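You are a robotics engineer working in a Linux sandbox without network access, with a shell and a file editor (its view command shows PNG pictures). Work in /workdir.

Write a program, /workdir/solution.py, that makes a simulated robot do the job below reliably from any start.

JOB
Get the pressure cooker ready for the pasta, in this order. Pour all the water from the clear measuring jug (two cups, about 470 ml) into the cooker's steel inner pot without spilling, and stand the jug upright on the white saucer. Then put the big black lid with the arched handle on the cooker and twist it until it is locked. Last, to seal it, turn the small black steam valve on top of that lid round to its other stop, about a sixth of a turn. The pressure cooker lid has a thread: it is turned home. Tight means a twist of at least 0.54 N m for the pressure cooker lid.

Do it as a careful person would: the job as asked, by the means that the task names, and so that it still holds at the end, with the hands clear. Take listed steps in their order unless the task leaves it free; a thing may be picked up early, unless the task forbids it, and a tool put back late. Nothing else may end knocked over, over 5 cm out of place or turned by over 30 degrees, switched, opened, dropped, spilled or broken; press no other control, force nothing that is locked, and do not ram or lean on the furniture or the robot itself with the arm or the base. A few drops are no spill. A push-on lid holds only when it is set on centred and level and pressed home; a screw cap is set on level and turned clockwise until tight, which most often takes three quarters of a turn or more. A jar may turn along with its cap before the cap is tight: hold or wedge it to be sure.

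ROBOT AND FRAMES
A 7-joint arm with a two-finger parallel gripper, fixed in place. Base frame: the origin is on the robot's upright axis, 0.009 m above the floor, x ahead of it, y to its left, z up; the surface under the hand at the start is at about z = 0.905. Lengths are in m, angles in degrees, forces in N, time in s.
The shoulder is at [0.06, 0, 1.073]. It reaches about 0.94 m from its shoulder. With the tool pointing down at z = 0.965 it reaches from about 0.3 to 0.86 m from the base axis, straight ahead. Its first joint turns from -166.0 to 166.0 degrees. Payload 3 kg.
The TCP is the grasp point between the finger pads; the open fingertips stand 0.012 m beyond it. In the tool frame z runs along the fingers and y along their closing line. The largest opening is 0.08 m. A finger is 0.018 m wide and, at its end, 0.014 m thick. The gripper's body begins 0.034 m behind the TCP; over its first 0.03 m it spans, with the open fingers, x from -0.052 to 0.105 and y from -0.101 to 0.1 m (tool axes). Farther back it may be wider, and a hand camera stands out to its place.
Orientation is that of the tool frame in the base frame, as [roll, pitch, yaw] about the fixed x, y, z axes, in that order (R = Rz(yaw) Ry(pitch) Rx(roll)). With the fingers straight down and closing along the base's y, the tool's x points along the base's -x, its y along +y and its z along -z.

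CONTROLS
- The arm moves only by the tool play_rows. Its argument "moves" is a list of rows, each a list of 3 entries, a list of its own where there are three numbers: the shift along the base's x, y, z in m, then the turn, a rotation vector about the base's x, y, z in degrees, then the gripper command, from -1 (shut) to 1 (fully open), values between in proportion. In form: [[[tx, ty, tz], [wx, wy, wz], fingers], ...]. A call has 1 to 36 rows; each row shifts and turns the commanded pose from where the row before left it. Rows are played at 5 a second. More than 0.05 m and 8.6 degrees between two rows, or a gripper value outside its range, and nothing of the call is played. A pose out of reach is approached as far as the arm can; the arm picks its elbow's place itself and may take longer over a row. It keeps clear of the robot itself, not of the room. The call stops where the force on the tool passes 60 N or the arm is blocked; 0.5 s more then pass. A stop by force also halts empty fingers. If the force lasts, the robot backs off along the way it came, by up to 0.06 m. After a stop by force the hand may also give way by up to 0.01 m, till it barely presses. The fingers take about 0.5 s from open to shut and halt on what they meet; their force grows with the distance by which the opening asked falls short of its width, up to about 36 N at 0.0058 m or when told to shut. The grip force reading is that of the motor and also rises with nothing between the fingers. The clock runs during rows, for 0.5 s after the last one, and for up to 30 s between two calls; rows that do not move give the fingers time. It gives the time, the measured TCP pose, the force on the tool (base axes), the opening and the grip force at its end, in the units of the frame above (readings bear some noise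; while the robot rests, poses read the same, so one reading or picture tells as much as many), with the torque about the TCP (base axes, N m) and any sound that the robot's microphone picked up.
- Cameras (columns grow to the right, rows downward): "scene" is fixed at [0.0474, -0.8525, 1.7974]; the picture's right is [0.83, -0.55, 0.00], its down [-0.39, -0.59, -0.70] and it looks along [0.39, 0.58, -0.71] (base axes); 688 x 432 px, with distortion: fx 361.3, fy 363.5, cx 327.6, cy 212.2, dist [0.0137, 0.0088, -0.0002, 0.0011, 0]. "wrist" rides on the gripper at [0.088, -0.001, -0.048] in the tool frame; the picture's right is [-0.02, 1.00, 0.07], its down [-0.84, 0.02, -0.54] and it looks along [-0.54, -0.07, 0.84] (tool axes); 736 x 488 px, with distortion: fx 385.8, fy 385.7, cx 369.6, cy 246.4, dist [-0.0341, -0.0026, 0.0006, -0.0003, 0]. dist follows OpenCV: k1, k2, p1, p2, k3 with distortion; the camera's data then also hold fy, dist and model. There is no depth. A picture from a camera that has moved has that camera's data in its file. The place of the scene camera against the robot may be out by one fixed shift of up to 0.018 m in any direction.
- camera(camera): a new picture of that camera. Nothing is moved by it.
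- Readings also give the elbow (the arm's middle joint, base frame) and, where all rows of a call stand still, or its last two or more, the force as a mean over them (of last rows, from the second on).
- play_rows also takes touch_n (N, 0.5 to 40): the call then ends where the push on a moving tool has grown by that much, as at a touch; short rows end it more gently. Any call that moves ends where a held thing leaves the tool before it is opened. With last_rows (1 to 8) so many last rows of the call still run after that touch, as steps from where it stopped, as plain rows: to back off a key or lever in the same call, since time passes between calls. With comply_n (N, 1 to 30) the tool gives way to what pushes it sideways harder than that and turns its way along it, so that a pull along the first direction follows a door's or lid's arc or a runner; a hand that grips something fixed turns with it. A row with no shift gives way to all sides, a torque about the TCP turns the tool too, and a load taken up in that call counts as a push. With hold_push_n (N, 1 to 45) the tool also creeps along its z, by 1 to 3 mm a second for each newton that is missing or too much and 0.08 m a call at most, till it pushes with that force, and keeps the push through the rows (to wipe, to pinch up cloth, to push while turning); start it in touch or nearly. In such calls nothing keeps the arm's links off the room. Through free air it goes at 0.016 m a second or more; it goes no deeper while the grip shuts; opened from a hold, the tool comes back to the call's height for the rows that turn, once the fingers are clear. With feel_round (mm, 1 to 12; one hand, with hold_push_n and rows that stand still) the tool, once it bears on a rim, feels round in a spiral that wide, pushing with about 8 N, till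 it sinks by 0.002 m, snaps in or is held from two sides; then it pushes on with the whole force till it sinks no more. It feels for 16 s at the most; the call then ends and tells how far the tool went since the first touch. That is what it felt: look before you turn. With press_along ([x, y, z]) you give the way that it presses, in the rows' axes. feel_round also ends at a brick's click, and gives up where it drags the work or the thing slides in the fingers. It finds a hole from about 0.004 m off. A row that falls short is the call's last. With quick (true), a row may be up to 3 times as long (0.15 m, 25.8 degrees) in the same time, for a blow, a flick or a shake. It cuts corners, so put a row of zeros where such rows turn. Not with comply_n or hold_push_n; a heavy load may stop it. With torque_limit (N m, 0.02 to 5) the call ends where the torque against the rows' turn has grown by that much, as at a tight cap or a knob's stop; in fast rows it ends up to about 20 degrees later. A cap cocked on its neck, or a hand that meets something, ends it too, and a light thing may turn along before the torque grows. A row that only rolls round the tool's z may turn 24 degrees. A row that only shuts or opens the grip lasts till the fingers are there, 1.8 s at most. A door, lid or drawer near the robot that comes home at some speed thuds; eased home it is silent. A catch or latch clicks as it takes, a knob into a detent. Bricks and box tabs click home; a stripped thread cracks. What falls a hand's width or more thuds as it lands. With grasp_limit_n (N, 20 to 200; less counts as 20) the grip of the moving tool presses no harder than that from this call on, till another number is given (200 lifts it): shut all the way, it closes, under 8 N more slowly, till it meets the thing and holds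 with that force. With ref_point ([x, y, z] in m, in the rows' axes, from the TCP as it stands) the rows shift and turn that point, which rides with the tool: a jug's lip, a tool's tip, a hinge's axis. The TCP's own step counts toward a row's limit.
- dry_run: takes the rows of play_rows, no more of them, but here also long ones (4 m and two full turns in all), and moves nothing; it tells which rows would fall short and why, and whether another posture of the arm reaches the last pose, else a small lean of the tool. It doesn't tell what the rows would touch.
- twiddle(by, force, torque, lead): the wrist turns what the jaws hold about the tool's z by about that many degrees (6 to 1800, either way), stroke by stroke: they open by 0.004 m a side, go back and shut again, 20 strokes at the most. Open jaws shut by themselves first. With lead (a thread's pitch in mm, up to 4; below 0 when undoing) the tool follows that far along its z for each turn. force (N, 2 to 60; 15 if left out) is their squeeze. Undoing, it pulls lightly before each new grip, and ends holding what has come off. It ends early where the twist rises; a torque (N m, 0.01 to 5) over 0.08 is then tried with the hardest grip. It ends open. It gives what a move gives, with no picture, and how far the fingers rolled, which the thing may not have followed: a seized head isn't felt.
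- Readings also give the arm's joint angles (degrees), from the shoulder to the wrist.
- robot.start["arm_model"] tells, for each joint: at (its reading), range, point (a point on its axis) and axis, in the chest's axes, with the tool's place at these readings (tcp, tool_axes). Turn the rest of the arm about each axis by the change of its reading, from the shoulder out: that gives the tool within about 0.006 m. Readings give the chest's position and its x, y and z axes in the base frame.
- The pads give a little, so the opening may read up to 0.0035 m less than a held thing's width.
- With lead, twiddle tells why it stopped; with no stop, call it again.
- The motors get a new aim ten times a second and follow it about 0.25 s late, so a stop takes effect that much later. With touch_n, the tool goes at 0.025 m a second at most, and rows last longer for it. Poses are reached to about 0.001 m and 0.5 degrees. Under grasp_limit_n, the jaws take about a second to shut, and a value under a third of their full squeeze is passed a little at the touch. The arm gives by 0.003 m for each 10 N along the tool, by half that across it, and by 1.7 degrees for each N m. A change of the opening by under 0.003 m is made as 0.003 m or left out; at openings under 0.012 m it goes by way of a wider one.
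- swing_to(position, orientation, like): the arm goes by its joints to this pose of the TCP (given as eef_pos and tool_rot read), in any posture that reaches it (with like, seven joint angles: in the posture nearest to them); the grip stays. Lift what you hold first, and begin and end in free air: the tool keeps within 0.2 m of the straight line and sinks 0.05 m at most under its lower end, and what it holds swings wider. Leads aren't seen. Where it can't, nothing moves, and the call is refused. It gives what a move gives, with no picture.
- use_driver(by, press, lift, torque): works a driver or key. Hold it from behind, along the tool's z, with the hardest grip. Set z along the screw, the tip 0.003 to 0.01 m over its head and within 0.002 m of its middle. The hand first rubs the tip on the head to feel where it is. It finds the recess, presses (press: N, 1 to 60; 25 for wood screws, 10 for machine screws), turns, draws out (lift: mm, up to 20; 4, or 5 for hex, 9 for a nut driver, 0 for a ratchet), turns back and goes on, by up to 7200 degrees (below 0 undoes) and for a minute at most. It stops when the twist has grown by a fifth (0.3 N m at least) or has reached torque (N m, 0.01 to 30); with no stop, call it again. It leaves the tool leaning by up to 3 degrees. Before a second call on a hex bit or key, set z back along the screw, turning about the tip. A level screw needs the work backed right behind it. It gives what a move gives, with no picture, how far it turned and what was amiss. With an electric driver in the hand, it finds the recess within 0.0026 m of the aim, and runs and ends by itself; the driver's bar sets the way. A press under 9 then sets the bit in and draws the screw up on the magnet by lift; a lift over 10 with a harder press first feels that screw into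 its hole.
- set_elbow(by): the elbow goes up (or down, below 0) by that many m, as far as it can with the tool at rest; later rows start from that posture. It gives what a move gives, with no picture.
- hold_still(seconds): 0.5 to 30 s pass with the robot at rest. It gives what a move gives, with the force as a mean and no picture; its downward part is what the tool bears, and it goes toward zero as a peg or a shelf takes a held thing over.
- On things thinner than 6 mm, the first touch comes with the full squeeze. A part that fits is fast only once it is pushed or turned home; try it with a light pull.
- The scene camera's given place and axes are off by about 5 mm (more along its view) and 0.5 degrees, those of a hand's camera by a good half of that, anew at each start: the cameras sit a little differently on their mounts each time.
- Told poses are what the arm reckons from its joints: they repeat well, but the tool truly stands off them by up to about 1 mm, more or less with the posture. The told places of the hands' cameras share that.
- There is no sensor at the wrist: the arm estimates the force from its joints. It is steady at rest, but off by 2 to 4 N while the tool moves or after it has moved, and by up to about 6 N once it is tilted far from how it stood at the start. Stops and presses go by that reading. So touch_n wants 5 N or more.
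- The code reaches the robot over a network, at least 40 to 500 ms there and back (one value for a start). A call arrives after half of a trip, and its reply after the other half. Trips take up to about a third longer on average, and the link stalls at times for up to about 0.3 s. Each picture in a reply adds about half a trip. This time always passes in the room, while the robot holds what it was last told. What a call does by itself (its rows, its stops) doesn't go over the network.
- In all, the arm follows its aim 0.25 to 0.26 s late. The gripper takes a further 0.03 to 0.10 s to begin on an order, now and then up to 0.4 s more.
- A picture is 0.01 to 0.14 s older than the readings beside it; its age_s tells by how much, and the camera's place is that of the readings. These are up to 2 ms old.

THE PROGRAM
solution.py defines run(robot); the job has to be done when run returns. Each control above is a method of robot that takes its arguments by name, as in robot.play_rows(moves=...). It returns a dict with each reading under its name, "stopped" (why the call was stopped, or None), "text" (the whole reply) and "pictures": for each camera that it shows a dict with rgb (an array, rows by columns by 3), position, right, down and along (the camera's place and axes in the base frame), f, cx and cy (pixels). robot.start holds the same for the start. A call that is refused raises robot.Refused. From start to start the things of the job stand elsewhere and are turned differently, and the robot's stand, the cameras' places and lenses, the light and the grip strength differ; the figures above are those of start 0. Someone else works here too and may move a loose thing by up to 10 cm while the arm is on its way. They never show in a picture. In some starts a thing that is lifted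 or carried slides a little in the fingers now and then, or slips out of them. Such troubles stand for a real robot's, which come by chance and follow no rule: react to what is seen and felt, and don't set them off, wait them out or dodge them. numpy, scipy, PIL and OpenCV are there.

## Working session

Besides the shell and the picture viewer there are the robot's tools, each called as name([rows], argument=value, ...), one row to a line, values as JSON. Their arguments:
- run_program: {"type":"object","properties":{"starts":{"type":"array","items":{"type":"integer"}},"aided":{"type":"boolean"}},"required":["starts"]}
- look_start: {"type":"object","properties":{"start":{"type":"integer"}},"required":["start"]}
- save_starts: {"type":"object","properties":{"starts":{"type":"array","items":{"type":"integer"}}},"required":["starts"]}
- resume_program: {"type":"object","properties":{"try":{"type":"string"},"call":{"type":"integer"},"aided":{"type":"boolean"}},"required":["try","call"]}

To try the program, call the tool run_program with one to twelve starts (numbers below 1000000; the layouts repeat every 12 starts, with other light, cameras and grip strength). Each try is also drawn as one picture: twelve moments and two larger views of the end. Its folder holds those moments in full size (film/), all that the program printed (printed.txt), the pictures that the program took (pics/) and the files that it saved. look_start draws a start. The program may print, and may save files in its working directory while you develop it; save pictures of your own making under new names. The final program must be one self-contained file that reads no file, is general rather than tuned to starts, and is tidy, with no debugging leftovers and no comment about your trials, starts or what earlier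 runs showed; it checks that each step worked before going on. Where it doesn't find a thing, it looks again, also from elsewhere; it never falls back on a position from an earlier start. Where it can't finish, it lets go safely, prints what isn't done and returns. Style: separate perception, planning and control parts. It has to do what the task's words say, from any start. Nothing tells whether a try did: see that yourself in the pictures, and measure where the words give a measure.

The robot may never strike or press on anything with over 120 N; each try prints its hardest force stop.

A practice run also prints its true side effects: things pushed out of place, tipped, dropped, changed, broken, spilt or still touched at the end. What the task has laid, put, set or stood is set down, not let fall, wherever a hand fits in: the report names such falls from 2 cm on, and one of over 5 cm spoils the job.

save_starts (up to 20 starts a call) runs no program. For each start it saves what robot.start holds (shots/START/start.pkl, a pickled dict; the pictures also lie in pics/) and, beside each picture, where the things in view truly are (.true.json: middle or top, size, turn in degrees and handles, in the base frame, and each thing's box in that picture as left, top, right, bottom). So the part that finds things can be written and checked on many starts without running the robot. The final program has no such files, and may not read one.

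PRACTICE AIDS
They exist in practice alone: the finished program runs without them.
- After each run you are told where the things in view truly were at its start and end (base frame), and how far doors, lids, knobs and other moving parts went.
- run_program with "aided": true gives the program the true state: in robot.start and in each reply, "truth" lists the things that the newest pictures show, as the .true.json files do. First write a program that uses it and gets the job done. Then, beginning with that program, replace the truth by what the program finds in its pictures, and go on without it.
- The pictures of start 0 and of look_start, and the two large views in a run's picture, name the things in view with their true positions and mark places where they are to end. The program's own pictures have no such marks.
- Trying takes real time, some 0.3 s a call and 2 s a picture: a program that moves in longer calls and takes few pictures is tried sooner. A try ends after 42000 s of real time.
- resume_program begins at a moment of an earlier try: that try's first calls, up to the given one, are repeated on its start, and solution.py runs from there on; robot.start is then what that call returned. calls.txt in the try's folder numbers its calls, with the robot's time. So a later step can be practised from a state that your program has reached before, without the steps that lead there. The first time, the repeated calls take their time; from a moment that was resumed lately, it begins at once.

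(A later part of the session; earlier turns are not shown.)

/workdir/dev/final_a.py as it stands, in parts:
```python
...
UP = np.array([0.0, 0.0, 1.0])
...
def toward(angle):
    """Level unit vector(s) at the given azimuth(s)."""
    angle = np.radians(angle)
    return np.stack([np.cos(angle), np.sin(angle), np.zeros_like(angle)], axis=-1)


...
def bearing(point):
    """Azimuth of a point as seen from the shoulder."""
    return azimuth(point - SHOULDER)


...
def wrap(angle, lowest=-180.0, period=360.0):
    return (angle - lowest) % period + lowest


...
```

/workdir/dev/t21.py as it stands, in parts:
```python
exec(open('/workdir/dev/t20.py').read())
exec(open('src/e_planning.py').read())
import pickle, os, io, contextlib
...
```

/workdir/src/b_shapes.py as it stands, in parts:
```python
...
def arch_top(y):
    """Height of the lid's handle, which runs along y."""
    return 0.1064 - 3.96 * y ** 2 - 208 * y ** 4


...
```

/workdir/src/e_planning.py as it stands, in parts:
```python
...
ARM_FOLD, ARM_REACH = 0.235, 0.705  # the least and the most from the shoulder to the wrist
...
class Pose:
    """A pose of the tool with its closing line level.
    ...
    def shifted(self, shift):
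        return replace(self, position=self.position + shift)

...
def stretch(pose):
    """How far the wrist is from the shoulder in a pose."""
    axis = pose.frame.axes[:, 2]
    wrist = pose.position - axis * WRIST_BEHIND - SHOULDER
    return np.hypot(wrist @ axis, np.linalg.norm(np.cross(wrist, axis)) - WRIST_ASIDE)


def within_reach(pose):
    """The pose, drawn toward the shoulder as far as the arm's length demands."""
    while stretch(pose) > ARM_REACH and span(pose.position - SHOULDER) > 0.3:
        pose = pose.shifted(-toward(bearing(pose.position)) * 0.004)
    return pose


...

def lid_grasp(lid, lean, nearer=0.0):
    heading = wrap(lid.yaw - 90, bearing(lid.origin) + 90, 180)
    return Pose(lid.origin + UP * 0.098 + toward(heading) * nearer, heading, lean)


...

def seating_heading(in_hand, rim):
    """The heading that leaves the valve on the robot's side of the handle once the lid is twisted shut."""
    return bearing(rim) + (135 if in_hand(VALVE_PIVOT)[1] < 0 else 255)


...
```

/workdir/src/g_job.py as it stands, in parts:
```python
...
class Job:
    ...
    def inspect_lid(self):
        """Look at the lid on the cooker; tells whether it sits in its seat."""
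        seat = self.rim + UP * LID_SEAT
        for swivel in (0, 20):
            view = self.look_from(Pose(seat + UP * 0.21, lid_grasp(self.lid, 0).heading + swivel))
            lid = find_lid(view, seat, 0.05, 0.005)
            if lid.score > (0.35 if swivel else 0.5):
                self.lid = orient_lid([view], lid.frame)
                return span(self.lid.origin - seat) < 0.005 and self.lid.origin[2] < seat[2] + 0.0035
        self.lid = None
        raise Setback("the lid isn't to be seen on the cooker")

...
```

```bash
cd /workdir && dev/last 80 210
```

```text
== /workdir/runs/002_start7
== /workdir/runs/003_start7
dict_keys(['measuring jug', 'inner pot', 'saucer', 'pressure cooker', 'steam valve', 'plus key', 'minus key', 'warm key', 'saute key', 'pressure key', 'start key', 'stop key'])
0 t 1.7 [0.5324, 0.1576, 1.3706] [177.9, -26.0, 176.4] F [-1.2, -1.9, 0.5] M [-0.06, 0.1, -0.07] w 0.08 0.1 q [9.4, 29.4, 7.2, 27.3, 13.0, 146.7, 30.0] None {'out of reach, approached as far as the arm can': 'r
time: 1.7
eef_pos: [0.5324, 0.1576, 1.3706]
tool_rot: [177.9, -26.0, 176.4]
force: [-1.2, -1.9, 0.5]
moment: [-0.06, 0.1, -0.07]
grip_width: 0.08
grip_force: 0.1
joint angles: [9.4, 29.4, 7.2, 27.3, 13.0, 146.7, 30.0]
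elbow: [0.2819, 0.047, 1.3082]
out of reach, approached as far as the arm can: row 5 (row 5: the arm is stretched; short by 0.013 m and 4.0 degrees)
joints allow a turn about the tool's z of: [90.0, -250.0]
chest position: [0.0001, -0.0001, 1.0729]
chest axes: [[1.0, 0.0, -0.0001], [0.0, 1.0, 0.0], [0.0001, 0.0, 1.0]] dict_keys(['stopped', 'text', 'time', 'eef_pos', 'tool_rot', 'force', 'moment', 'grip_width', 'grip_force', 'joint angles', 'elbow', 'out o
taken dict_keys(['stopped', 'text', 'taken', 'truth', 'pictures'])
['measuring jug', 'inner pot', 'saucer', 'pressure cooker', 'steam valve', 'plus key', 'minus key', 'warm key', 'saute key', 'pressure key', 'start key', 'stop key', 'kettle lid']
1 t 3.6 [0.4249, 0.1675, 1.3237] [175.4, 4.5, 176.4] F [-0.7, 0.1, 0.9] M [-0.06, 0.13, 0.04] w 0.08 0.1 q [15.9, -28.8, 5.3, 111.3, 4.9, 91.3, 24.4] None {"joints allow a turn about the tool's z of": [150.0, -
['measuring jug', 'inner pot', 'saucer', 'pressure cooker', 'steam valve', 'minus key', 'plus key', 'pressure key', 'saute key', 'warm key', 'stop key', 'start key', 'kettle lid']
2 t 5.8 [0.3903, 0.0607, 1.2925] [174.1, 25.2, -143.4] F [-0.6, 0.9, 0.7] M [-0.35, 0.18, -0.1] w 0.08 0.2 q [26.0, -52.6, -15.0, 135.6, 3.0, 74.7, -23.7] None {"joints allow a turn about the tool's z of": [130
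['measuring jug', 'inner pot', 'saucer', 'pressure cooker', 'steam valve', 'minus key', 'plus key', 'saute key', 'pressure key', 'warm key', 'stop key', 'start key']
3 t 9.0 [0.755, -0.0319, 1.2187] [175.7, -4.2, 177.8] F [0.1, -0.5, 0.6] M [0.04, 0.22, 0.01] w 0.08 0.1 q [3.2, 46.1, -23.2, 27.5, 21.6, 112.6, -4.0] None {'out of reach, approached as far as the arm can': 'ro
['measuring jug', 'inner pot', 'saucer', 'pressure cooker', 'steam valve', 'pressure cooker lid', 'red measuring cup', 'plus key', 'sealed box of plastic cutlery', 'tumbler lid', 'warm key', 'water bottle cap',
{'name': 'pressure cooker lid', 'centre': [0.869, -0.007, 0.971], 'size': [0.282, 0.248, 0.108], 'yaw': -115.0, 'tilt': 0, 'foot_top_z': [0.917, 1.025], 'handles': [[0.869, -0.007, 1.018]]}
{'name': 'tumbler lid', 'centre': [0.903, -0.328, 1.094], 'size': [0.09, 0.1, 0.009], 'yaw': -81.0, 'tilt': 0, 'foot_top_z': [1.09, 1.099]}
4 t 10.1 [0.7556, -0.0316, 1.2166] [175.6, -4.3, 177.8] F [0.7, 0.1, 0.9] M [-0.2, 0.29, 0.05] w 0.08 0.0 q [1.2, 43.7, -14.5, 31.2, 14.6, 110.4, -2.9] None {'out of reach, approached as far as the arm can': 'r
['measuring jug', 'inner pot', 'saucer', 'pressure cooker', 'steam valve', 'pressure cooker lid', 'red measuring cup', 'plus key', 'sealed box of plastic cutlery', 'tumbler lid', 'warm key', 'water bottle cap',
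{'name': 'pressure cooker lid', 'centre': [0.869, -0.007, 0.971], 'size': [0.282, 0.248, 0.108], 'yaw': -115.0, 'tilt': 0, 'foot_top_z': [0.917, 1.025], 'handles': [[0.869, -0.007, 1.018]]}
{'name': 'tumbler lid', 'centre': [0.903, -0.328, 1.094], 'size': [0.09, 0.1, 0.009], 'yaw': -81.0, 'tilt': 0, 'foot_top_z': [1.09, 1.099]}
5 t 12.0 [0.8331, -0.035, 1.0837] [175.9, 0.1, 176.5] F [-0.3, -0.6, 1.3] M [-0.05, 0.18, 0.05] w 0.08 0.2 q [-0.9, 56.6, -9.2, 29.2, 11.8, 94.6, -1.6] None {"joints allow a turn about the tool's z of": [120.0,
['measuring jug', 'inner pot', 'saucer', 'pressure cooker', 'steam valve', 'pressure cooker lid', 'sealed box of plastic cutlery', 'red measuring cup', 'tumbler lid', 'orange travel tumbler', 'black saucepan', 
{'name': 'pressure cooker lid', 'centre': [0.869, -0.007, 0.971], 'size': [0.282, 0.248, 0.108], 'yaw': -115.0, 'tilt': 0, 'foot_top_z': [0.917, 1.025], 'handles': [[0.869, -0.007, 1.018]]}
{'name': 'tumbler lid', 'centre': [0.903, -0.328, 1.094], 'size': [0.09, 0.1, 0.009], 'yaw': -81.0, 'tilt': 0, 'foot_top_z': [1.09, 1.099]}
6 t 13.9 [0.8424, -0.0147, 1.0848] [175.7, -0.1, 136.4] F [-0.4, -0.6, 0.0] M [-0.08, 0.12, 0.07] w 0.08 0.1 q [1.4, 53.4, -9.0, 35.5, 10.6, 88.8, 39.9] None {"joints allow a turn about the tool's z of": [80.0,
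['measuring jug', 'inner pot', 'saucer', 'pressure cooker', 'steam valve', 'pressure cooker lid', 'sealed box of plastic cutlery', 'red measuring cup', 'tumbler lid', 'black saucepan', 'orange travel tumbler', 
{'name': 'pressure cooker lid', 'centre': [0.869, -0.007, 0.971], 'size': [0.282, 0.248, 0.108], 'yaw': -115.0, 'tilt': 0, 'foot_top_z': [0.917, 1.025], 'handles': [[0.869, -0.007, 1.018]]}
{'name': 'tumbler lid', 'centre': [0.903, -0.328, 1.094], 'size': [0.09, 0.1, 0.009], 'yaw': -81.0, 'tilt': 0, 'foot_top_z': [1.09, 1.099]}
7 t 15.3 [0.8404, -0.0252, 1.0826] [175.5, 0.2, 156.6] F [0.7, 1.0, 0.4] M [-0.32, 0.16, 0.08] w 0.08 0.0 q [-1.6, 60.0, -5.5, 23.4, 9.0, 95.0, 20.0] None {'out of reach, approached as far as the arm can': 'row
['measuring jug', 'inner pot', 'saucer', 'pressure cooker', 'steam valve', 'pressure cooker lid', 'sealed box of plastic cutlery', 'red measuring cup', 'tumbler lid', 'black saucepan', 'orange travel tumbler', 
{'name': 'pressure cooker lid', 'centre': [0.869, -0.007, 0.971], 'size': [0.282, 0.248, 0.108], 'yaw': -115.0, 'tilt': 0, 'foot_top_z': [0.917, 1.025], 'handles': [[0.869, -0.007, 1.018]]}
{'name': 'tumbler lid', 'centre': [0.903, -0.328, 1.094], 'size': [0.09, 0.1, 0.009], 'yaw': -81.0, 'tilt': 0, 'foot_top_z': [1.09, 1.099]}
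8 t 16.8 [0.7798, -0.0312, 1.19] [175.9, -2.9, 168.7] F [-1.9, 0.7, 1.6] M [-0.27, -0.03, -0.05] w 0.08 0.0 q [-2.8, 48.5, -3.6, 26.6, 7.3, 107.3, 8.2] None {'out of reach, approached as far as the arm can': 'r
['measuring jug', 'inner pot', 'saucer', 'pressure cooker', 'steam valve', 'pressure cooker lid', 'red measuring cup', 'sealed box of plastic cutlery', 'tumbler lid', 'plus key', 'water bottle cap', 'warm key',
{'name': 'pressure cooker lid', 'centre': [0.869, -0.007, 0.971], 'size': [0.282, 0.248, 0.108], 'yaw': -115.0, 'tilt': 0, 'foot_top_z': [0.917, 1.025], 'handles': [[0.869, -0.007, 1.018]]}
{'name': 'tumbler lid', 'centre': [0.903, -0.328, 1.094], 'size': [0.09, 0.1, 0.009], 'yaw': -81.0, 'tilt': 0, 'foot_top_z': [1.09, 1.099]}
9 t 20.2 [0.4836, -0.1496, 1.2058] [178.0, -32.8, 175.9] F [0.7, -1.1, -0.1] M [-0.02, 0.23, -0.14] w 0.08 0.0 q [-15.7, 2.3, -1.2, 93.9, -5.3, 116.3, -13.1] None {"joints allow a turn about the tool's z of": [
['measuring jug', 'inner pot', 'saucer', 'pressure cooker', 'steam valve', 'open pasta box front flap', 'plus key', 'warm key', 'open pasta box back flap', 'saute key', 'start key', 'minus key', 'pressure key',
10 t 22.9 [0.4166, -0.0869, 1.1626] [175.5, -0.2, 116.8] F [-0.8, -0.6, -0.1] M [-0.01, 0.09, 0.35] w 0.08 0.1 q [-21.3, -37.3, 4.8, 140.8, 6.5, 73.4, 44.2] None {"joints allow a turn about the tool's z of": [1
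['measuring jug', 'inner pot', 'saucer', 'pressure cooker', 'steam valve', 'plus key', 'warm key', 'saute key', 'start key', 'minus key', 'pressure key', 'stop key', 'open pasta box front flap', 'red measuring 
11 t 27.9 [0.4141, -0.2125, 1.1652] [175.6, -0.3, -123.4] F [-0.4, -0.9, 1.5] M [0.08, 0.15, 0.14] w 0.08 0.0 q [-0.8, -26.6, -25.1, 128.1, -10.5, 80.9, -77.6] None {"joints allow a turn about the tool's z of":
['measuring jug', 'inner pot', 'saucer', 'pressure cooker', 'steam valve', 'open pasta box front flap', 'open pasta box back flap', 'open pasta box', 'plus key', 'warm key', 'start key', 'saute key', 'minus key
{'stopped': None, 'text': 'would fall short: row 1 (row 1: the arm is stretched; short by 0.462 m and 0.0 degrees; no clear posture reaches the last pose from here)', 'would fall short': 'row 1 (row 1: the arm 
{'stopped': None, 'text': 'every row is in reach', 'every row is in reach': '', 'truth': [{'name': 'measuring jug', 'centre': [0.451, -0.15, 0.99], 'size': [0.162, 0.12, 0.145], 'yaw': -5.0, 'tilt': 0, 'foot_to
== /workdir/runs/004_start0
GRASP 0.076 0.133 0
pre t 4.3 [0.214, -0.2034, 1.0877] F [-0.9, 1.0, 1.3] M [0.08, -0.01, 0.05] w 0.0399 0.1  
[-71.5, -60.2, 15.5, 162.0, 13.5, 77.8, 20.9]
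at t 6.0 [0.214, -0.2027, 1.0382] F [-1.6, 1.2, 1.1] M [-0.11, -0.08, 0.17] w 0.0399 0.0  
shut t 7.6 [0.2139, -0.2027, 1.0384] F [-2.1, 1.3, 1.1] M [-0.16, -0.11, 0.16] w 0.0109 36.1  {'mean force': [-2.04, 1.23, 1.19]}
     measuring jug {'centre': [0.216, -0.258, 0.977], 'yaw': 92.0, 'tilt': 0, 'foot_top_z': [0.905, 1.05], 'handles': [[0.213, -0.185, 0.98]]}
lift t 10.3 [0.2145, -0.2026, 1.046] F [0.4, 2.4, -4.6] M [0.05, 0.06, -0.05] w 0.0109 35.9  {'mean force': [0.38, 2.41, -4.47]}
     measuring jug {'centre': [0.216, -0.254, 0.981], 'yaw': 92.0, 'tilt': 4, 'foot_top_z': [0.904, 1.059], 'handles': [[0.214, -0.181, 0.989]]}
lift t 13.4 [0.2138, -0.2032, 1.0604] F [-1.2, 0.7, -4.2] M [0.21, 0.07, 0.02] w 0.0109 36.2  {'mean force': [-1.27, 0.78, -4.28]}
     measuring jug {'centre': [0.215, -0.246, 0.989], 'yaw': 92.0, 'tilt': 11, 'foot_top_z': [0.902, 1.076], 'handles': [[0.213, -0.175, 1.006]]}
lift t 16.6 [0.2145, -0.203, 1.0775] F [-1.7, 0.7, -0.2] M [0.05, -0.09, 0.01] w 0.0 28.3  {'mean force': [-1.68, 0.75, -0.2]}
     measuring jug {'centre': [0.212, -0.23, 0.977], 'yaw': 97.0, 'tilt': 0, 'foot_top_z': [0.905, 1.05], 'handles': [[0.204, -0.158, 0.98]]}
hold t 22.2 [0.2145, -0.203, 1.0775] F [-1.6, 0.7, -0.2] M [0.06, -0.11, -0.01] w 0.0 28.1  {'mean force': [-1.66, 0.7, -0.2]}
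     measuring jug {'centre': [0.212, -0.23, 0.977], 'yaw': 97.0, 'tilt': 0, 'foot_top_z': [0.905, 1.05], 'handles': [[0.204, -0.158, 0.98]]}
     measuring jug {'centre': [0.212, -0.23, 0.977], 'yaw': 97.0, 'tilt': 0, 'foot_top_z': [0.905, 1.05], 'handles': [[0.204, -0.158, 0.98]]}
down t 25.5 [0.2146, -0.2036, 1.0619] F [-10.8, 12.5, 56.0] M [0.49, 0.02, 0.17] w 0.0 28.0  
     measuring jug {'centre': [0.212, -0.23, 0.977], 'yaw': 97.0, 'tilt': 0, 'foot_top_z': [0.905, 1.05], 'handles': [[0.202, -0.158, 0.98]]}
GRASP 0.088 0.128 30
pre t 31.6 [0.2012, -0.1373, 1.1283] F [-1.6, 1.2, 0.8] M [0.1, -0.04, 0.22] w 0.0399 0.1  {'out of reach, approached as far as the arm can': 'row 1 (row 1: joint 2, 4 at its end (1 is at the shoulder); short b
[-56.7, -98.8, 21.8, 173.1, 9.0, 80.3, 28.5]
at t 32.5 [0.2013, -0.1373, 1.1283] F [-1.5, 1.0, 0.8] M [0.1, 0.0, 0.2] w 0.0399 0.0  {'out of reach, approached as far as the arm can': 'row 1 (row 1: joint 2, 4 at its end (1 is at the shoulder); short by 0.
shut t 34.1 [0.2012, -0.1373, 1.1283] F [-1.7, 1.1, 0.8] M [0.1, -0.03, 0.21] w 0.0 28.7  {'mean force': [-1.65, 1.06, 0.81]}
     measuring jug {'centre': [0.212, -0.23, 0.977], 'yaw': 97.0, 'tilt': 0, 'foot_top_z': [0.905, 1.05], 'handles': [[0.202, -0.158, 0.98]]}
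lift t 36.9 [0.2019, -0.139, 1.1242] F [-1.2, 0.9, 0.5] M [0.1, -0.09, 0.25] w 0.0 28.2  {'mean force': [-1.31, 0.97, 0.56]}
     measuring jug {'centre': [0.212, -0.23, 0.977], 'yaw': 97.0, 'tilt': 0, 'foot_top_z': [0.905, 1.05], 'handles': [[0.202, -0.158, 0.98]]}
lift t 39.5 [0.2027, -0.1395, 1.1233] F [-2.0, 1.5, 0.0] M [-0.04, -0.19, 0.25] w 0.0 28.1  {'mean force': [-1.96, 1.38, 0.01]}
     measuring jug {'centre': [0.212, -0.23, 0.977], 'yaw': 97.0, 'tilt': 0, 'foot_top_z': [0.905, 1.05], 'handles': [[0.202, -0.158, 0.98]]}
lift t 42.1 [0.2033, -0.1411, 1.1222] F [-1.3, 1.4, -0.1] M [-0.12, -0.02, 0.21] w 0.0 27.9  {'mean force': [-1.26, 1.46, -0.09]}
     measuring jug {'centre': [0.212, -0.23, 0.977], 'yaw': 97.0, 'tilt': 0, 'foot_top_z': [0.905, 1.05], 'handles': [[0.202, -0.158, 0.98]]}
hold t 47.9 [0.2033, -0.1411, 1.1222] F [-1.2, 1.6, -0.1] M [-0.15, -0.02, 0.21] w 0.0 28.4  {'mean force': [-1.27, 1.46, -0.08]}
     measuring jug {'centre': [0.212, -0.23, 0.977], 'yaw': 97.0, 'tilt': 0, 'foot_top_z': [0.905, 1.05], 'handles': [[0.202, -0.158, 0.98]]}
     measuring jug {'centre': [0.212, -0.23, 0.977], 'yaw': 97.0, 'tilt': 0, 'foot_top_z': [0.905, 1.05], 'handles': [[0.202, -0.158, 0.98]]}
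down t 49.3 [0.2044, -0.1417, 1.1211] F [-1.7, 2.1, -0.2] M [-0.16, -0.06, 0.29] w 0.0 27.7  {'out of reach, approached as far as the arm can': 'row 1 (row 1: joint 2, 4 at its end (1 is at the shoulder); short
     measuring jug {'centre': [0.212, -0.23, 0.977], 'yaw': 97.0, 'tilt': 0, 'foot_top_z': [0.905, 1.05], 'handles': [[0.202, -0.158, 0.98]]}
GRASP 0.095 0.115 45
pre t 53.6 [0.2055, -0.1403, 1.1221] F [-2.1, 1.4, 0.6] M [-0.07, -0.08, 0.18] w 0.0399 0.1  {'out of reach, approached as far as the arm can': 'row 1 (row 1: joint 2, 4 at its end (1 is at the shoulder); short
[-59.0, -98.9, 25.1, 173.7, 12.3, 79.4, 26.6]
at t 54.5 [0.2055, -0.1404, 1.122] F [-2.1, 1.2, 0.5] M [-0.06, -0.1, 0.18] w 0.0399 0.1  {'out of reach, approached as far as the arm can': 'row 1 (row 1: joint 2, 4 at its end (1 is at the shoulder); short by
shut t 56.0 [0.2055, -0.1404, 1.122] F [-2.2, 1.3, 0.5] M [-0.07, -0.08, 0.19] w 0.0 27.6  {'mean force': [-2.15, 1.22, 0.52]}
     measuring jug {'centre': [0.212, -0.23, 0.977], 'yaw': 97.0, 'tilt': 0, 'foot_top_z': [0.905, 1.05], 'handles': [[0.202, -0.158, 0.98]]}
lift t 58.6 [0.2055, -0.1404, 1.122] F [-2.2, 1.2, 0.4] M [-0.08, -0.09, 0.19] w 0.0 28.7  {'mean force': [-2.14, 1.24, 0.49]}
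     measuring jug {'centre': [0.212, -0.23, 0.977], 'yaw': 97.0, 'tilt': 0, 'foot_top_z': [0.905, 1.05], 'handles': [[0.202, -0.158, 0.98]]}
lift t 61.2 [0.2062, -0.1411, 1.1219] F [-2.2, 1.2, 0.0] M [-0.07, -0.12, 0.07] w 0.0 27.6  {'mean force': [-2.16, 1.23, -0.04]}
     measuring jug {'centre': [0.212, -0.23, 0.977], 'yaw': 97.0, 'tilt': 0, 'foot_top_z': [0.905, 1.05], 'handles': [[0.202, -0.158, 0.98]]}
lift t 63.8 [0.2062, -0.1412, 1.1223] F [-1.9, 2.4, 0.0] M [-0.13, -0.09, 0.19] w 0.0 28.0  {'mean force': [-1.9, 2.49, -0.02]}
     measuring jug {'centre': [0.212, -0.23, 0.977], 'yaw': 97.0, 'tilt': 0, 'foot_top_z': [0.905, 1.05], 'handles': [[0.202, -0.158, 0.98]]}
hold t 69.5 [0.2062, -0.1412, 1.1223] F [-1.9, 2.5, 0.0] M [-0.15, -0.07, 0.17] w 0.0 28.0  {'mean force': [-1.89, 2.5, -0.03]}
     measuring jug {'centre': [0.212, -0.23, 0.977], 'yaw': 97.0, 'tilt': 0, 'foot_top_z': [0.905, 1.05], 'handles': [[0.202, -0.158, 0.98]]}
     measuring jug {'centre': [0.212, -0.23, 0.977], 'yaw': 97.0, 'tilt': 0, 'foot_top_z': [0.905, 1.05], 'handles': [[0.202, -0.158, 0.98]]}
down t 71.0 [0.2072, -0.1417, 1.1223] F [-1.1, 2.2, -0.2] M [-0.26, 0.02, 0.22] w 0.0 28.1  {'out of reach, approached as far as the arm can': 'row 1 (row 1: joint 2, 4 at its end (1 is at the shoulder); short 
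     measuring jug {'centre': [0.212, -0.23, 0.977], 'yaw': 97.0, 'tilt': 0, 'foot_top_z': [0.905, 1.05], 'handles': [[0.202, -0.158, 0.98]]}
< truncated lines 108-4722 >
... -0.02] 0.08 0.1 [-80  20  38  76 -10  83 -25] 
65 camera wrist
      TRUE jug [0.084, -0.512, 0.996] 72.0 0 [0.923, 1.069] [0.162, 0.12, 0.145]
      TRUE pot [0.534, -0.246, 1.067] -88.0 0 [0.99, 1.144] [0.212, 0.212, 0.154]
      TRUE lid [0.681, -0.609, 0.966] -157.0 0 [0.912, 1.02] [0.282, 0.248, 0.108]
66 152.3 measure_lid [ 0.5669 -0.4683  1.1818] F [0.4, 0.4, 1.9] M [-0.32, 0.11, -0.01] 0.08 0.0 [-66  25  31  73 -15  81  22] 
67 camera wrist
      TRUE jug [0.084, -0.512, 0.996] 72.0 0 [0.923, 1.069] [0.162, 0.12, 0.145]
      TRUE pot [0.534, -0.246, 1.067] -88.0 0 [0.99, 1.144] [0.212, 0.212, 0.154]
      TRUE lid [0.681, -0.609, 0.966] -157.0 0 [0.912, 1.02] [0.282, 0.248, 0.108]
   find_lid [ 0.6808 -0.6089  0.9116] yaw 22.9 score 0.67
   fit_lid [ 0.6808 -0.609   0.9115] yaw 23.0 score 0.68
   find_lid [ 0.6805 -0.6092  0.912 ] yaw 23.3 score 0.66
   fit_lid [ 0.6806 -0.6089  0.9118] yaw 23.0 score 0.68
   orient_lid [ 0.6808 -0.609   0.9115] yaw -157.0
68 155.3 take_lid [ 0.5667 -0.468   1.1818] F [0.0, 0.4, 3.1] M [-0.36, 0.06, 0.14] 0.08 0.0 [-46  22   5  74  -3  79  16] {'out of reach, appr': 'row 1'}
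69 dry every row is in reach
70 157.8 take_lid [ 0.6635 -0.5671  1.0658] F [0.3, 1.1, 0.7] M [-0.39, 0.19, 0.02] 0.064 0.0 [-41  46  -1  56 -10  59  29] 
71 158.9 take_lid [ 0.6631 -0.5672  1.0655] F [0.6, 0.7, 0.4] M [-0.43, 0.18, -0.04] 0.064 0.1 [-41  46  -1  56 -10  59  29] {'out of reach, appr': 'row 1'}
72 camera wrist
      TRUE jug [0.084, -0.512, 0.996] 72.0 0 [0.923, 1.069] [0.162, 0.12, 0.145]
      TRUE pot [0.534, -0.246, 1.067] -88.0 0 [0.99, 1.144] [0.212, 0.212, 0.154]
      TRUE lid [0.681, -0.609, 0.966] -157.0 0 [0.912, 1.02] [0.282, 0.248, 0.108]
   fit_lid [ 0.6807 -0.6089  0.9119] yaw -156.7 score 0.51
73 163.0 grip_lid [ 0.6721 -0.5868  1.0136] F [0.2, 0.5, 0.4] M [-0.24, 0.17, 0.09] 0.064 0.2 [-42  54  -1  50  -9  57  29] 
74 164.4 grip_lid [ 0.6719 -0.587   1.0137] F [4.0, 0.1, 9.1] M [0.41, 0.95, -0.24] 0.0319 41.9 [-42  54  -1  51  -9  56  28] 
75 170.6 take_lid [ 0.5912 -0.5106  1.2739] F [0.3, -0.6, -8.9] M [-0.05, 0.14, 0.16] 0.0319 42.0 [-40  26  -2  58  -8  78  25] 
76 174.8 lower_lid [ 0.5272 -0.224   1.276 ] F [0.0, -1.7, -6.7] M [0.21, 0.09, 0.25] 0.0319 41.6 [-27 -16   6 110 -16  72  55] 
77 181.0 lower_lid [ 0.5268 -0.2237  1.2358] F [-0.8, 1.1, -4.2] M [-0.15, -0.21, 0.16] 0.0319 41.6 [-27 -16   6 117 -17  66  57] {'stopped in row 27': 'the force on the tool changed by as much as was asked; th
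78 182.4 let_go [ 0.5269 -0.2238  1.2359] F [0.9, 0.6, 2.0] M [-0.23, 0.18, 0.06] 0.064 0.1 [-27 -16   6 117 -16  67  56] 
79 184.0 let_go [ 0.5267 -0.2237  1.2654] F [0.2, 0.1, -0.6] M [-0.28, 0.15, 0.01] 0.064 0.1 [-26 -16   6 112 -16  71  55] 
80 185.8 travel [ 0.5335 -0.2472  1.3442] F [1.0, 0.6, -0.6] M [-0.29, 0.09, -0.13] 0.064 0.0 [-28   1   0  76   0 103  45] 
81 camera wrist
      TRUE jug [0.084, -0.512, 0.996] 72.0 0 [0.923, 1.069] [0.162, 0.12, 0.145]
      TRUE pot [0.534, -0.246, 1.067] -88.0 0 [0.99, 1.144] [0.212, 0.212, 0.154]
      TRUE lid [0.534, -0.246, 1.188] -162.0 0 [1.134, 1.242] [0.282, 0.248, 0.108]
   find_lid [ 0.5336 -0.2465  1.1344] yaw 17.5 score 0.74
   orient_lid [ 0.5336 -0.2465  1.1344] yaw -162.5
Done: put the lid on.
82 187.8 attempt [ 0.5335 -0.247   1.344 ] F [1.1, 0.6, -0.7] M [-0.28, 0.1, -0.12] 0.064 0.1 [-28   1   0  76   0 103  45] {'out of reach, appr': 'row 1'}
83 189.3 travel [ 0.5333 -0.2461  1.2721] F [1.2, 1.2, 2.0] M [-0.64, 0.29, 0.03] 0.064 0.0 [-28  -4   0  93   0  91  45] 
84 192.2 grip_lid [ 0.5337 -0.2464  1.2324] F [1.7, 0.3, 1.8] M [-0.36, 0.26, 0.22] 0.064 0.0 [-28  -5   0 100   0  84  45] 
85 194.1 grip_lid [ 0.5338 -0.2464  1.2326] F [1.6, 0.0, 2.2] M [-0.29, 0.14, 0.25] 0.0319 42.6 [-28  -5   0 100   0  84  45] 
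86 201.5 twist_lid [ 0.5338 -0.2462  1.232 ] F [-0.4, -1.3, 1.3] M [-0.39, -0.39, 0.76] 0.0319 41.5 [-28  -5   1 100   0  84  83] 
87 204.2 twist_lid [ 0.534  -0.2466  1.2319] F [1.8, -0.9, 17.6] M [-0.08, 0.88, 1.23] 0.0321 42.0 [-28  -5   1 100   0  84  88] 
88 206.2 twist_lid [ 0.5329 -0.2464  1.2319] F [0.6, -0.2, 13.2] M [-0.41, 0.12, 1.3] 0.0321 42.0 [-28  -5   1 101   0  84  93] 
89 208.2 twist_lid [ 0.5333 -0.2464  1.2319] F [0.7, -0.4, 13.3] M [-0.31, -0.03, 1.22] 0.0321 41.9 [-29  -5   1 101   0  84  97] 
90 210.2 twist_lid [ 0.5336 -0.2462  1.2317] F [3.1, -0.7, 13.1] M [-0.51, 0.06, 1.07] 0.0321 42.2 [-29  -5   1 101   0  84 103] 
Setback: the lid doesn't get tight.
91 212.1 free_hand [ 0.5336 -0.2462  1.2317] F [1.4, 0.4, 1.3] M [-0.28, 0.08, 0.0] 0.0601 0.1 [-29  -5   1 101   0  84 103] 
92 213.7 free_hand [ 0.5334 -0.2468  1.2848] F [1.3, 0.2, 0.3] M [-0.33, 0.23, -0.06] 0.0601 0.1 [-29  -3   1  90   0  93 105] 
93 214.8 attempt [ 0.5334 -0.2466  1.2846] F [1.2, 0.0, 0.0] M [-0.28, 0.21, -0.08] 0.0601 0.1 [-29  -3   1  90   0  93 105] {'out of reach, appr': 'row 1'}
94 220.6 travel [ 0.5336 -0.2468  1.2728] F [0.5, 0.9, 1.4] M [-0.39, 0.21, 0.11] 0.0601 0.0 [-23  -4  -4  93   0  90 -76] 
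95 223.6 grip_lid [ 0.5335 -0.2465  1.2326] F [1.5, -0.5, 1.3] M [-0.15, 0.33, -0.08] 0.0601 0.0 [-23  -5  -5 101   0  84 -76] 
96 225.0 grip_lid [ 0.5343 -0.2478  1.2321] F [2.0, -3.1, 0.7] M [-0.18, -0.12, -0.15] 0.0321 42.0 [-23  -5  -5 100   0  84 -76] 
97 228.2 twist_lid [ 0.5344 -0.2469  1.232 ] F [3.8, 0.4, 1.2] M [-0.34, 0.09, 0.74] 0.0321 42.7 [-23  -5  -4 100   0  84 -73] 
Setback: the lid doesn't get tight.
98 229.6 free_hand [ 0.5332 -0.2472  1.2321] F [0.7, -0.2, 1.8] M [-0.09, 0.22, -0.09] 0.0603 0.1 [-23  -5  -4 100   0  84 -71] 
99 231.2 free_hand [ 0.5333 -0.247   1.2925] F [1.3, 1.2, 0.0] M [-0.44, 0.19, -0.15] 0.0603 0.1 [-23  -3  -5  89   0  94 -72] 
100 232.3 attempt [ 0.5332 -0.247   1.2922] F [1.3, 1.2, 0.1] M [-0.45, 0.19, -0.16] 0.0603 0.0 [-23  -3  -5  89   0  94 -72] {'out of reach, appr': 'row 1'}
101 233.9 travel [ 0.5338 -0.2463  1.2723] F [0.8, 0.5, 1.9] M [-0.4, 0.09, 0.07] 0.0603 0.0 [-22  -3  -5  93   0  91 -73] 
102 236.7 grip_lid [ 0.5343 -0.2464  1.2317] F [1.6, -0.3, 2.2] M [-0.19, 0.07, 0.11] 0.0603 0.1 [-22  -5  -5 100  -1  84 -73] 
103 238.1 grip_lid [ 0.5343 -0.2465  1.2319] F [3.2, -2.6, 2.1] M [-0.38, -0.29, 0.16] 0.0321 42.1 [-22  -5  -5 100  -1  84 -73] 
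104 240.9 twist_lid [ 0.5343 -0.246   1.2319] F [0.8, -0.7, 2.6] M [-0.01, 0.33, 1.08] 0.0321 42.2 [-22  -5  -5 100  -1  84 -70] 
Setback: the lid doesn't get tight.
105 242.3 free_hand [ 0.5343 -0.2461  1.2319] F [1.4, 1.4, 0.6] M [-0.34, 0.16, 0.02] 0.0603 0.1 [-22  -5  -5 100  -1  84 -68] 
106 243.9 free_hand [ 0.5337 -0.2462  1.2923] F [1.2, 0.2, 0.3] M [-0.18, 0.17, 0.02] 0.0603 0.0 [-22  -2  -5  89   0  94 -68] 
107 245.0 attempt [ 0.5337 -0.2462  1.2921] F [1.1, 0.3, 0.6] M [-0.19, 0.15, 0.01] 0.0603 0.1 [-22  -2  -5  89   0  94 -68] {'out of reach, appr': 'row 1'}
108 246.6 travel [ 0.5338 -0.2468  1.2727] F [1.5, 0.4, 2.0] M [-0.18, 0.18, 0.05] 0.0603 0.2 [-22  -4  -5  93   0  90 -70] 
109 249.6 grip_lid [ 0.5342 -0.2465  1.2318] F [0.9, 0.0, 2.9] M [-0.19, 0.05, -0.07] 0.0603 0.1 [-22  -5  -5 100   0  84 -70] 
110 251.0 grip_lid [ 0.5341 -0.2463  1.232 ] F [1.7, -0.2, 4.2] M [-0.02, 0.48, -0.08] 0.0321 41.7 [-22  -5  -5 100   0  84 -70] 
111 253.8 twist_lid [ 0.5345 -0.2465  1.232 ] F [1.9, 2.1, 3.2] M [0.03, 0.52, -0.17] 0.0321 42.0 [-22  -5  -5 100   0  84 -67] {'stopped in row 6': 'the torque grew by the amount asked; the commanded pose is n
112 255.1 let_go [ 0.5345 -0.2465  1.232 ] F [1.3, 1.4, 1.1] M [-0.26, 0.1, -0.03] 0.0643 0.1 [-22  -5  -5 100   0  84 -68] 
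113 256.9 let_go [ 0.5344 -0.2462  1.3124] F [1.7, 0.4, -0.5] M [-0.36, 0.16, -0.07] 0.0643 0.0 [-22  -1  -6  84   0  97 -68] 
Done: twist the lid tight.
114 258.0 attempt [ 0.5343 -0.2462  1.3123] F [1.7, 0.4, -0.3] M [-0.36, 0.15, -0.06] 0.0643 0.2 [-22  -1  -6  84   0  97 -68] {'out of reach, appr': 'row 1'}
115 261.6 inspect_valve [ 0.4989 -0.2289  1.2944] F [1.1, -0.3, 1.8] M [-0.15, 0.23, -0.1] 0.0 32.6 [-26 -15   0 104  -3  84  24] 
116 camera wrist
      TRUE jug [0.084, -0.512, 0.996] 72.0 0 [0.923, 1.069] [0.162, 0.12, 0.145]
      TRUE pot [0.535, -0.245, 1.067] -119.0 0 [0.99, 1.144] [0.212, 0.212, 0.154]
      TRUE lid [0.536, -0.246, 1.187] 131.0 0 [1.133, 1.241] [0.282, 0.248, 0.108]
   fit_lid [ 0.535  -0.2459  1.1338] yaw -229.8 score 0.61
   find_valve [ 0.465  -0.2328  1.1337] yaw -229.8 score 0.61 ; -1.3093
117 263.8 turn_valve [ 0.4999 -0.2304  1.2437] F [2.2, 0.4, 1.2] M [-0.14, 0.24, 0.11] 0.0 32.4 [-27 -16   0 112  -4  76  29] 
118 266.6 turn_valve [ 0.5003 -0.2311  1.2117] F [1.3, -0.7, 2.5] M [-0.19, 0.31, 0.12] 0.0 32.6 [-27 -16   0 118  -4  71  29] 
119 274.0 turn_valve [ 0.4782 -0.1996  1.2119] F [2.0, -0.6, 1.1] M [-0.15, 0.32, 0.16] 0.0 32.8 [-16 -22 -10 122   1  73 -37] 
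120 275.8 turn_valve [ 0.4832 -0.2028  1.2118] F [-1.2, 1.1, 0.6] M [-0.42, -0.08, 0.22] 0.0 32.1 [-18 -21  -8 122   0  72 -26] 
121 278.8 inspect_valve [ 0.5011 -0.2279  1.2931] F [1.2, 1.6, 2.1] M [-0.27, 0.22, -0.03] 0.0 32.4 [-24 -15  -2 104  -4  83  25] 
122 camera wrist
      TRUE jug [0.084, -0.512, 0.996] 72.0 0 [0.923, 1.069] [0.162, 0.12, 0.145]
      TRUE pot [0.535, -0.245, 1.067] -119.0 0 [0.99, 1.144] [0.212, 0.212, 0.154]
      TRUE lid [0.536, -0.246, 1.187] 131.0 0 [1.133, 1.241] [0.282, 0.248, 0.108]
   fit_lid [ 0.5351 -0.2461  1.1335] yaw -229.7 score 0.62
   find_valve [ 0.4651 -0.2328  1.1335] yaw -229.7 score 0.55 ; 50.3337
123 282.1 turn_valve [ 0.4841 -0.2035  1.2447] F [1.2, 0.1, 0.9] M [-0.2, 0.14, 0.07] 0.0 32.4 [-20 -21  -6 117   1  76 -23] 
124 285.1 turn_valve [ 0.4854 -0.2034  1.2111] F [1.1, 0.9, 2.9] M [-0.25, 0.17, 0.0] 0.0 32.3 [-20 -21  -6 122   1  72 -24] 
125 288.5 turn_valve [ 0.4727 -0.1983  1.212 ] F [2.0, -0.4, 2.1] M [-0.12, 0.33, 0.05] 0.0 32.3 [-16 -22 -10 122   2  74 -46] {'heard': 'click'}
126 290.3 turn_valve [ 0.4791 -0.2007  1.2117] F [0.7, 0.6, 1.1] M [-0.2, 0.04, 0.0] 0.0 32.3 [-18 -22  -8 122   2  73 -34] 
127 293.5 inspect_valve [ 0.4998 -0.2287  1.2931] F [0.6, 1.5, 1.2] M [-0.29, 0.08, 0.17] 0.0 32.6 [-25 -15  -1 104  -3  83  24] 
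128 camera wrist
      TRUE jug [0.084, -0.512, 0.996] 72.0 0 [0.923, 1.069] [0.162, 0.12, 0.145]
      TRUE pot [0.535, -0.245, 1.067] -119.0 0 [0.99, 1.144] [0.212, 0.212, 0.154]
      TRUE lid [0.536, -0.246, 1.187] 131.0 0 [1.133, 1.241] [0.282, 0.248, 0.108]
   fit_lid [ 0.5349 -0.2461  1.1338] yaw -229.7 score 0.62
   find_valve [ 0.465  -0.2328  1.1337] yaw -229.7 score 0.56 ; 61.4745
Done: turn the steam valve.
129 295.2 attempt [ 0.4998 -0.2285  1.2932] F [0.8, 1.4, 1.1] M [-0.28, 0.1, 0.17] 0.0 33.0 [-25 -15  -1 104  -3  83  24] {'out of reach, appr': 'row 1'}
130 297.0 withdraw [ 0.4286 -0.1911  1.3326] F [1.7, -0.3, 1.6] M [-0.18, 0.14, 0.02] 0.0 32.6 [-25 -27  -1 109  -4  90  24] 
Done: take the hand away.
== /workdir/runs/026_start44
1 camera wrist
      TRUE jug [0.028, -0.379, 1.005] 63.0 0 [0.932, 1.079] [0.162, 0.12, 0.145]
      TRUE pot [0.554, -0.213, 1.077] -91.0 0 [0.999, 1.154] [0.212, 0.212, 0.154]
      TRUE lid [0.678, -0.582, 0.975] -161.0 0 [0.921, 1.029] [0.282, 0.248, 0.108]
2 camera scene
      TRUE jug [0.028, -0.379, 1.005] 63.0 0 [0.932, 1.079] [0.162, 0.12, 0.145]
      TRUE pot [0.554, -0.213, 1.077] -91.0 0 [0.999, 1.154] [0.212, 0.212, 0.154]
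      TRUE lid [0.678, -0.582, 0.975] -161.0 0 [0.921, 1.029] [0.282, 0.248, 0.108]
0.012 0.7204749269486017
3 dry every row is in reach
0.016 0.7169592917454717
4 dry every row is in reach
0.02 0.7134233246528346
5 dry every row is in reach
0.024 0.7098659868226388
6 dry every row is in reach
0.028 0.7062860893163811
7 dry every row is in reach
0.7099972969001381 [ 0.6663 -0.5562  1.046 ]
8 192.0 [ 0.6641 -0.5492  1.0748] F [-0.6, 1.2, 1.8] M [-0.08, -0.18, 0.08] 0.064 0.0 [-46  51  12  44 -17  74  34] 
9 194.4 [ 0.666  -0.5564  1.0457] F [0.8, 1.3, 1.1] M [-0.01, 0.1, 0.06] 0.064 0.1 [-46  53  12  45 -17  70  35] 
0.713553846164448 [ 0.6677 -0.5599  1.0467]
10 196.0 [ 0.6645 -0.553   1.0755] F [0.4, 0.8, -1.4] M [-0.02, -0.03, 0.01] 0.064 0.0 [-46  53  12  41 -17  75  33] 
11 198.4 [ 0.6679 -0.5599  1.0472] F [-0.6, 0.7, 0.6] M [0.05, -0.17, 0.22] 0.064 0.1 [-46  55  11  41 -17  72  33] 
0.7170840728337219 [ 0.669  -0.5637  1.0473]
12 200.1 [ 0.6672 -0.5565  1.0762] F [0.2, -0.1, -1.2] M [0.0, 0.0, -0.04] 0.064 0.0 [-44  61  10  26 -16  82  31] 
13 202.5 [ 0.6694 -0.5642  1.0479] F [-0.1, -0.8, 0.8] M [0.25, 0.07, 0.14] 0.064 0.1 [-45  59  11  34 -17  75  32] 
14 204.3 [ 0.6564 -0.5233  1.071 ] F [1.2, -1.7, -0.6] M [0.22, 0.09, 0.03] 0.064 0.0 [-47  42  12  60 -17  67  37] 
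Pose(position=array([ 0.6619, -0.537 ,  1.0131]), heading=np.float64(109.6), lean=-14)
15 207.9 grip_lid [ 0.6628 -0.5376  1.0134] F [0.1, 0.4, 1.1] M [0.04, 0.06, 0.15] 0.064 0.1 [-47  47  11  60 -17  62  37] 
16 209.9 grip_lid [ 0.6625 -0.5375  1.0131] F [0.2, 0.6, 0.7] M [-0.13, -0.09, 0.16] 0.0337 31.8 [-47  47  11  60 -17  62  37] 
17 216.2 [ 0.5799 -0.4631  1.2815] F [1.2, -0.6, -8.0] M [0.51, 0.3, 0.11] 0.0337 31.6 [-49  22  14  61 -13  86  33] 
[ 0.5958 -0.5078  1.1904]
18 camera wrist
      TRUE jug [0.028, -0.379, 1.005] 63.0 0 [0.932, 1.079] [0.162, 0.12, 0.145]
      TRUE pot [0.554, -0.213, 1.077] -91.0 0 [0.999, 1.154] [0.212, 0.212, 0.154]
      TRUE lid [0.597, -0.508, 1.244] -160.0 0 [1.19, 1.299] [0.282, 0.248, 0.108]
19 222.5 [ 0.5798 -0.4632  1.2816] F [1.2, -0.5, -8.1] M [0.5, 0.3, 0.09] 0.0337 32.0 [-49  23  14  61 -13  86  33] 
[ 0.5957 -0.5079  1.1905]
20 camera wrist
      TRUE jug [0.028, -0.379, 1.005] 63.0 0 [0.932, 1.079] [0.162, 0.12, 0.145]
      TRUE pot [0.554, -0.213, 1.077] -91.0 0 [0.999, 1.154] [0.212, 0.212, 0.154]
      TRUE lid [0.597, -0.508, 1.244] -160.0 0 [1.19, 1.298] [0.282, 0.248, 0.108]
21 228.8 [ 0.5798 -0.4632  1.2816] F [1.2, -0.6, -8.2] M [0.5, 0.3, 0.09] 0.0337 31.9 [-49  23  14  61 -13  86  33] 
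22 233.0 lower_lid [ 0.5365 -0.1689  1.2756] F [0.9, -1.0, -8.9] M [0.58, 0.21, 0.0] 0.0337 32.1 [-42 -16  23 108  -4  78  49] 
23 239.3 lower_lid [ 0.5363 -0.1696  1.2352] F [0.6, 0.5, -3.7] M [0.23, 0.08, 0.05] 0.0337 31.0 [-42 -17  23 115  -5  72  50] {'stopped in row 27': 'the force on the tool changed by as much as was asked; the c
24 240.8 let_go [ 0.5364 -0.1697  1.2353] F [0.8, 0.3, 0.7] M [0.05, 0.04, 0.06] 0.0637 0.0 [-42 -17  22 114  -4  72  50] 
25 242.4 let_go [ 0.5365 -0.1697  1.2651] F [0.5, 1.1, -1.5] M [-0.1, -0.05, 0.1] 0.0637 0.0 [-42 -16  22 109  -4  76  49] 
26 244.3 travel [ 0.5541 -0.2126  1.354 ] F [-0.5, -0.3, -0.8] M [0.17, -0.05, 0.07] 0.0637 0.1 [-42   3  20  72  -1 105  45] 
27 camera wrist
      TRUE jug [0.028, -0.379, 1.005] 63.0 0 [0.932, 1.079] [0.162, 0.12, 0.145]
      TRUE pot [0.555, -0.214, 1.077] -91.0 0 [0.999, 1.154] [0.212, 0.212, 0.154]
      TRUE lid [0.555, -0.214, 1.198] -158.0 0 [1.144, 1.252] [0.282, 0.248, 0.108]
   find_lid [ 0.5548 -0.2145  1.1442] yaw 21.6 score 0.77
   orient_lid [ 0.5548 -0.2145  1.1442] yaw -158.4
Truecut: /workdir/runs/002_start7/printed.txt: No such file or directory
```

```bash
cd /workdir && python3 - <<'E'
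p='src/e_planning.py'; s=open(p).read()
a=s.index('def lid_grasp(lid'); b=s.index('def seating_heading')
s=s[:a]+'''def lid_grasp(lid, lean=0.0, nearer=0.0):
    heading = wrap(lid.yaw - 90, bearing(lid.origin) + 90, 180)
    return Pose(lid.origin + UP * (arch_top(nearer) - 0.0065) + toward(heading) * nearer, heading, lean)


def lid_grasps(lid):
    """The best first: a far lid is taken nearer than its middle, as leaning sinks the forearm onto the cooker."""
    grasps = [lid_grasp(lid, lean, nearer) for lean in (-12, -16, -21, -28) for nearer in np.arange(14) * 0.004]
    return [grasp for grasp in grasps if stretch(grasp) < ARM_REACH + 0.007]


def lid_lift(grasp):
    """Up and back toward the robot, which keeps the wrist from under anything that hangs over the counter."""
    back = -toward(bearing(grasp.position))
    return [within_reach(grasp.shifted(UP * up + back * away)) for up, away in ((0.05, 0.01), (0.1, 0.04), (0.27, 0.1))]


'''+s[b:]
open(p,'w').write(s)
p='src/g_job.py'; s=open(p).read()
s=s.replace('lid_grasp(self.lid, 0)','lid_grasp(self.lid)')
open(p,'w').write(s)
E
cat > dev/x6.py <<'E'

def _test(robot):
    print(robot.start['text'][:700])
    robot.camera(camera='scene')
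E
dev/build dev/x6.py
```

```text
1262 solution.py
```

resume_program(try="024_start37", call=76, aided=true)

```text
start 37: the program ran to its end; ended at 182 s after 1 calls; force stops 0; side effects: cooker lid is still touched; picture: runs/027_start37/film.png
truly, at the start (base frame, m): measuring jug middle [0.366, -0.062, 0.982], turned 87.0 degrees; inner pot middle [0.486, 0.288, 1.065], turned -39.0 degrees; saucer middle [0.433, -0.239, 0.92], turned -170.0 degrees; pressure cooker middle [0.483, 0.285, 1.025], turned -39.0 degrees; steam valve middle [0.878, 0.098, 0.98], turned to 0.0 degrees (shut 0.0, open 60.0); minus key middle [0.381, 0.221, 1.075], slid to -0.0 (shut 0.0, open 0.002); plus key middle [0.442, 0.171, 1.075], slid to -0.0 (shut 0.0, open 0.002); pressure key middle [0.384, 0.215, 1.04], slid to -0.0 (shut 0.0, open 0.002); saute key middle [0.407, 0.191, 1.04], slid to -0.0 (shut 0.0, open 0.002)
truly, at the end (base frame, m): measuring jug middle [0.421, -0.221, 0.994], turned 127.0 degrees; saucer middle [0.433, -0.238, 0.92], turned -170.0 degrees; pressure cooker middle [0.483, 0.285, 1.025], turned -39.0 degrees; steam valve middle [0.515, 0.227, 1.202], turned to 0.0 degrees (shut 0.0, open 60.0); pressure cooker lid middle [0.485, 0.288, 1.186], turned -101.0 degrees; minus key middle [0.38, 0.221, 1.075], slid to -0.0 (shut 0.0, open 0.002); plus key middle [0.442, 0.171, 1.075], slid to -0.0 (shut 0.0, open 0.002); pressure key middle [0.384, 0.215, 1.04], slid to -0.0 (shut 0.0, open 0.002); saute key middle [0.407, 0.191, 1.04], slid to -0.0 (shut 0.0, open 0.002); warm key middle [0.436, 0.174, 1.04], slid to -0.0 (shut 0.0, open 0.002); stop key middle [0.393, 0.204, 1.014], slid to -0.0 (shut 0.0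, open 0.002); start key middle [0.423, 0.18, 1.014], slid to -0.0 (shut 0.0, open 0.002); kettle lid middle [0.487, 0.645, 1.125], turned to -0.0 degrees (shut 0.0, open 82.0); kettle middle [0.49, 0.617, 1.024], turned -84.0 degrees; kettle switch middle [0.396, 0.583, 0.948], turned to 0.0 degrees (shut 0.0, open 14.0); red measuring cup middle [0.65, -0.003, 0.94], turned -146.0 degrees
truly, parts that move: steam valve turns from 0 (shut) to 60 (open) degrees: 0 at the start, 0 to 0 on the way, 0 at the end; minus key slides from 0 (shut) to 2 (open) mm: -0 at the start, -0 to -0 on the way, -0 at the end; plus key slides from 0 (shut) to 2 (open) mm: -0 at the start, -0 to -0 on the way, -0 at the end; pressure key slides from 0 (shut) to 2 (open) mm: -0 at the start, -0 to -0 on the way, -0 at the end; saute key slides from 0 (shut) to 2 (open) mm: -0 at the start, -0 to -0 on the way, -0 at the end; warm key slides from 0 (shut) to 2 (open) mm: -0 at the start, -0 to -0 on the way, -0 at the end; stop key slides from 0 (shut) to 2 (open) mm: -0 at the start, -0 to -0 on the way, -0 at the end; start key slides from 0 (shut) to 2 (open) mm: -0 at the start, -0 to -0 on the way, -0 at the end
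```

resume_program(try="024_start44", call=106, aided=true)

```text
start 44: the program ran to its end; ended at 237 s after 1 calls; force stops 0; side effects: cooker lid is still touched; picture: runs/028_start44/film.png
truly, at the start (base frame, m): measuring jug middle [0.251, -0.33, 0.994], turned -104.0 degrees; inner pot middle [0.554, -0.211, 1.077], turned -92.0 degrees; saucer middle [0.019, -0.397, 0.931], turned 43.0 degrees; pressure cooker middle [0.55, -0.211, 1.037], turned -92.0 degrees; steam valve middle [0.64, -0.638, 0.992], turned to 0.0 degrees (shut 0.0, open 60.0); open pasta box front flap middle [0.151, -0.599, 1.129], turned to 125.0 degrees (shut 0.0, open 185.0)
truly, at the end (base frame, m): measuring jug middle [0.028, -0.379, 1.005], turned 64.0 degrees; saucer middle [0.02, -0.397, 0.931], turned 41.0 degrees; pressure cooker middle [0.553, -0.209, 1.037], turned -98.0 degrees; steam valve middle [0.491, -0.229, 1.213], turned to 0.0 degrees (shut 0.0, open 60.0); pressure cooker lid middle [0.557, -0.21, 1.197], turned 160.0 degrees; plus key middle [0.434, -0.233, 1.086], slid to -0.0 (shut 0.0, open 0.002); minus key middle [0.445, -0.154, 1.086], slid to -0.0 (shut 0.0, open 0.002); warm key middle [0.433, -0.226, 1.052], slid to -0.0 (shut 0.0, open 0.002); saute key middle [0.433, -0.193, 1.052], slid to -0.0 (shut 0.0, open 0.002); pressure key middle [0.442, -0.16, 1.052], slid to -0.0 (shut 0.0, open 0.002); start key middle [0.432, -0.212, 1.026], slid to -0.0 (shut 0.0, open 0.002); stop key middle [0.437, -0.174, 1.026], slid to -0.0 (shut 0.0, open 0.002); kettle lid middle [0.839, 0.003, 1.136], turned to -0.0 degrees (shut 0.0, open 82.0); kettle middle [0.818, -0.015, 1.035], turned -137.0 degrees; kettle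 switch middle [0.734, 0.038, 0.959], turned to 0.0 degrees (shut 0.0, open 14.0); red measuring cup middle [0.421, -0.518, 0.952], turned 161.0 degrees
truly, parts that move: steam valve turns from 0 (shut) to 60 (open) degrees: 0 at the start, 0 to 0 on the way, 0 at the end; open pasta box front flap turns from 0 (shut) to 185 (open) degrees: 125 at the start, 125 to 125 on the way, 125 at the end; minus key slides from 0 (shut) to 2 (open) mm: -0 at the start, -0 to -0 on the way, -0 at the end; plus key slides from 0 (shut) to 2 (open) mm: -0 at the start, -0 to -0 on the way, -0 at the end; pressure key slides from 0 (shut) to 2 (open) mm: -0 at the start, -0 to -0 on the way, -0 at the end; saute key slides from 0 (shut) to 2 (open) mm: -0 at the start, -0 to -0 on the way, -0 at the end; warm key slides from 0 (shut) to 2 (open) mm: -0 at the start, -0 to -0 on the way, -0 at the end; stop key slides from 0 (shut) to 2 (open) mm: -0 at the start, -0 to -0 on the way, -0 at the end
```

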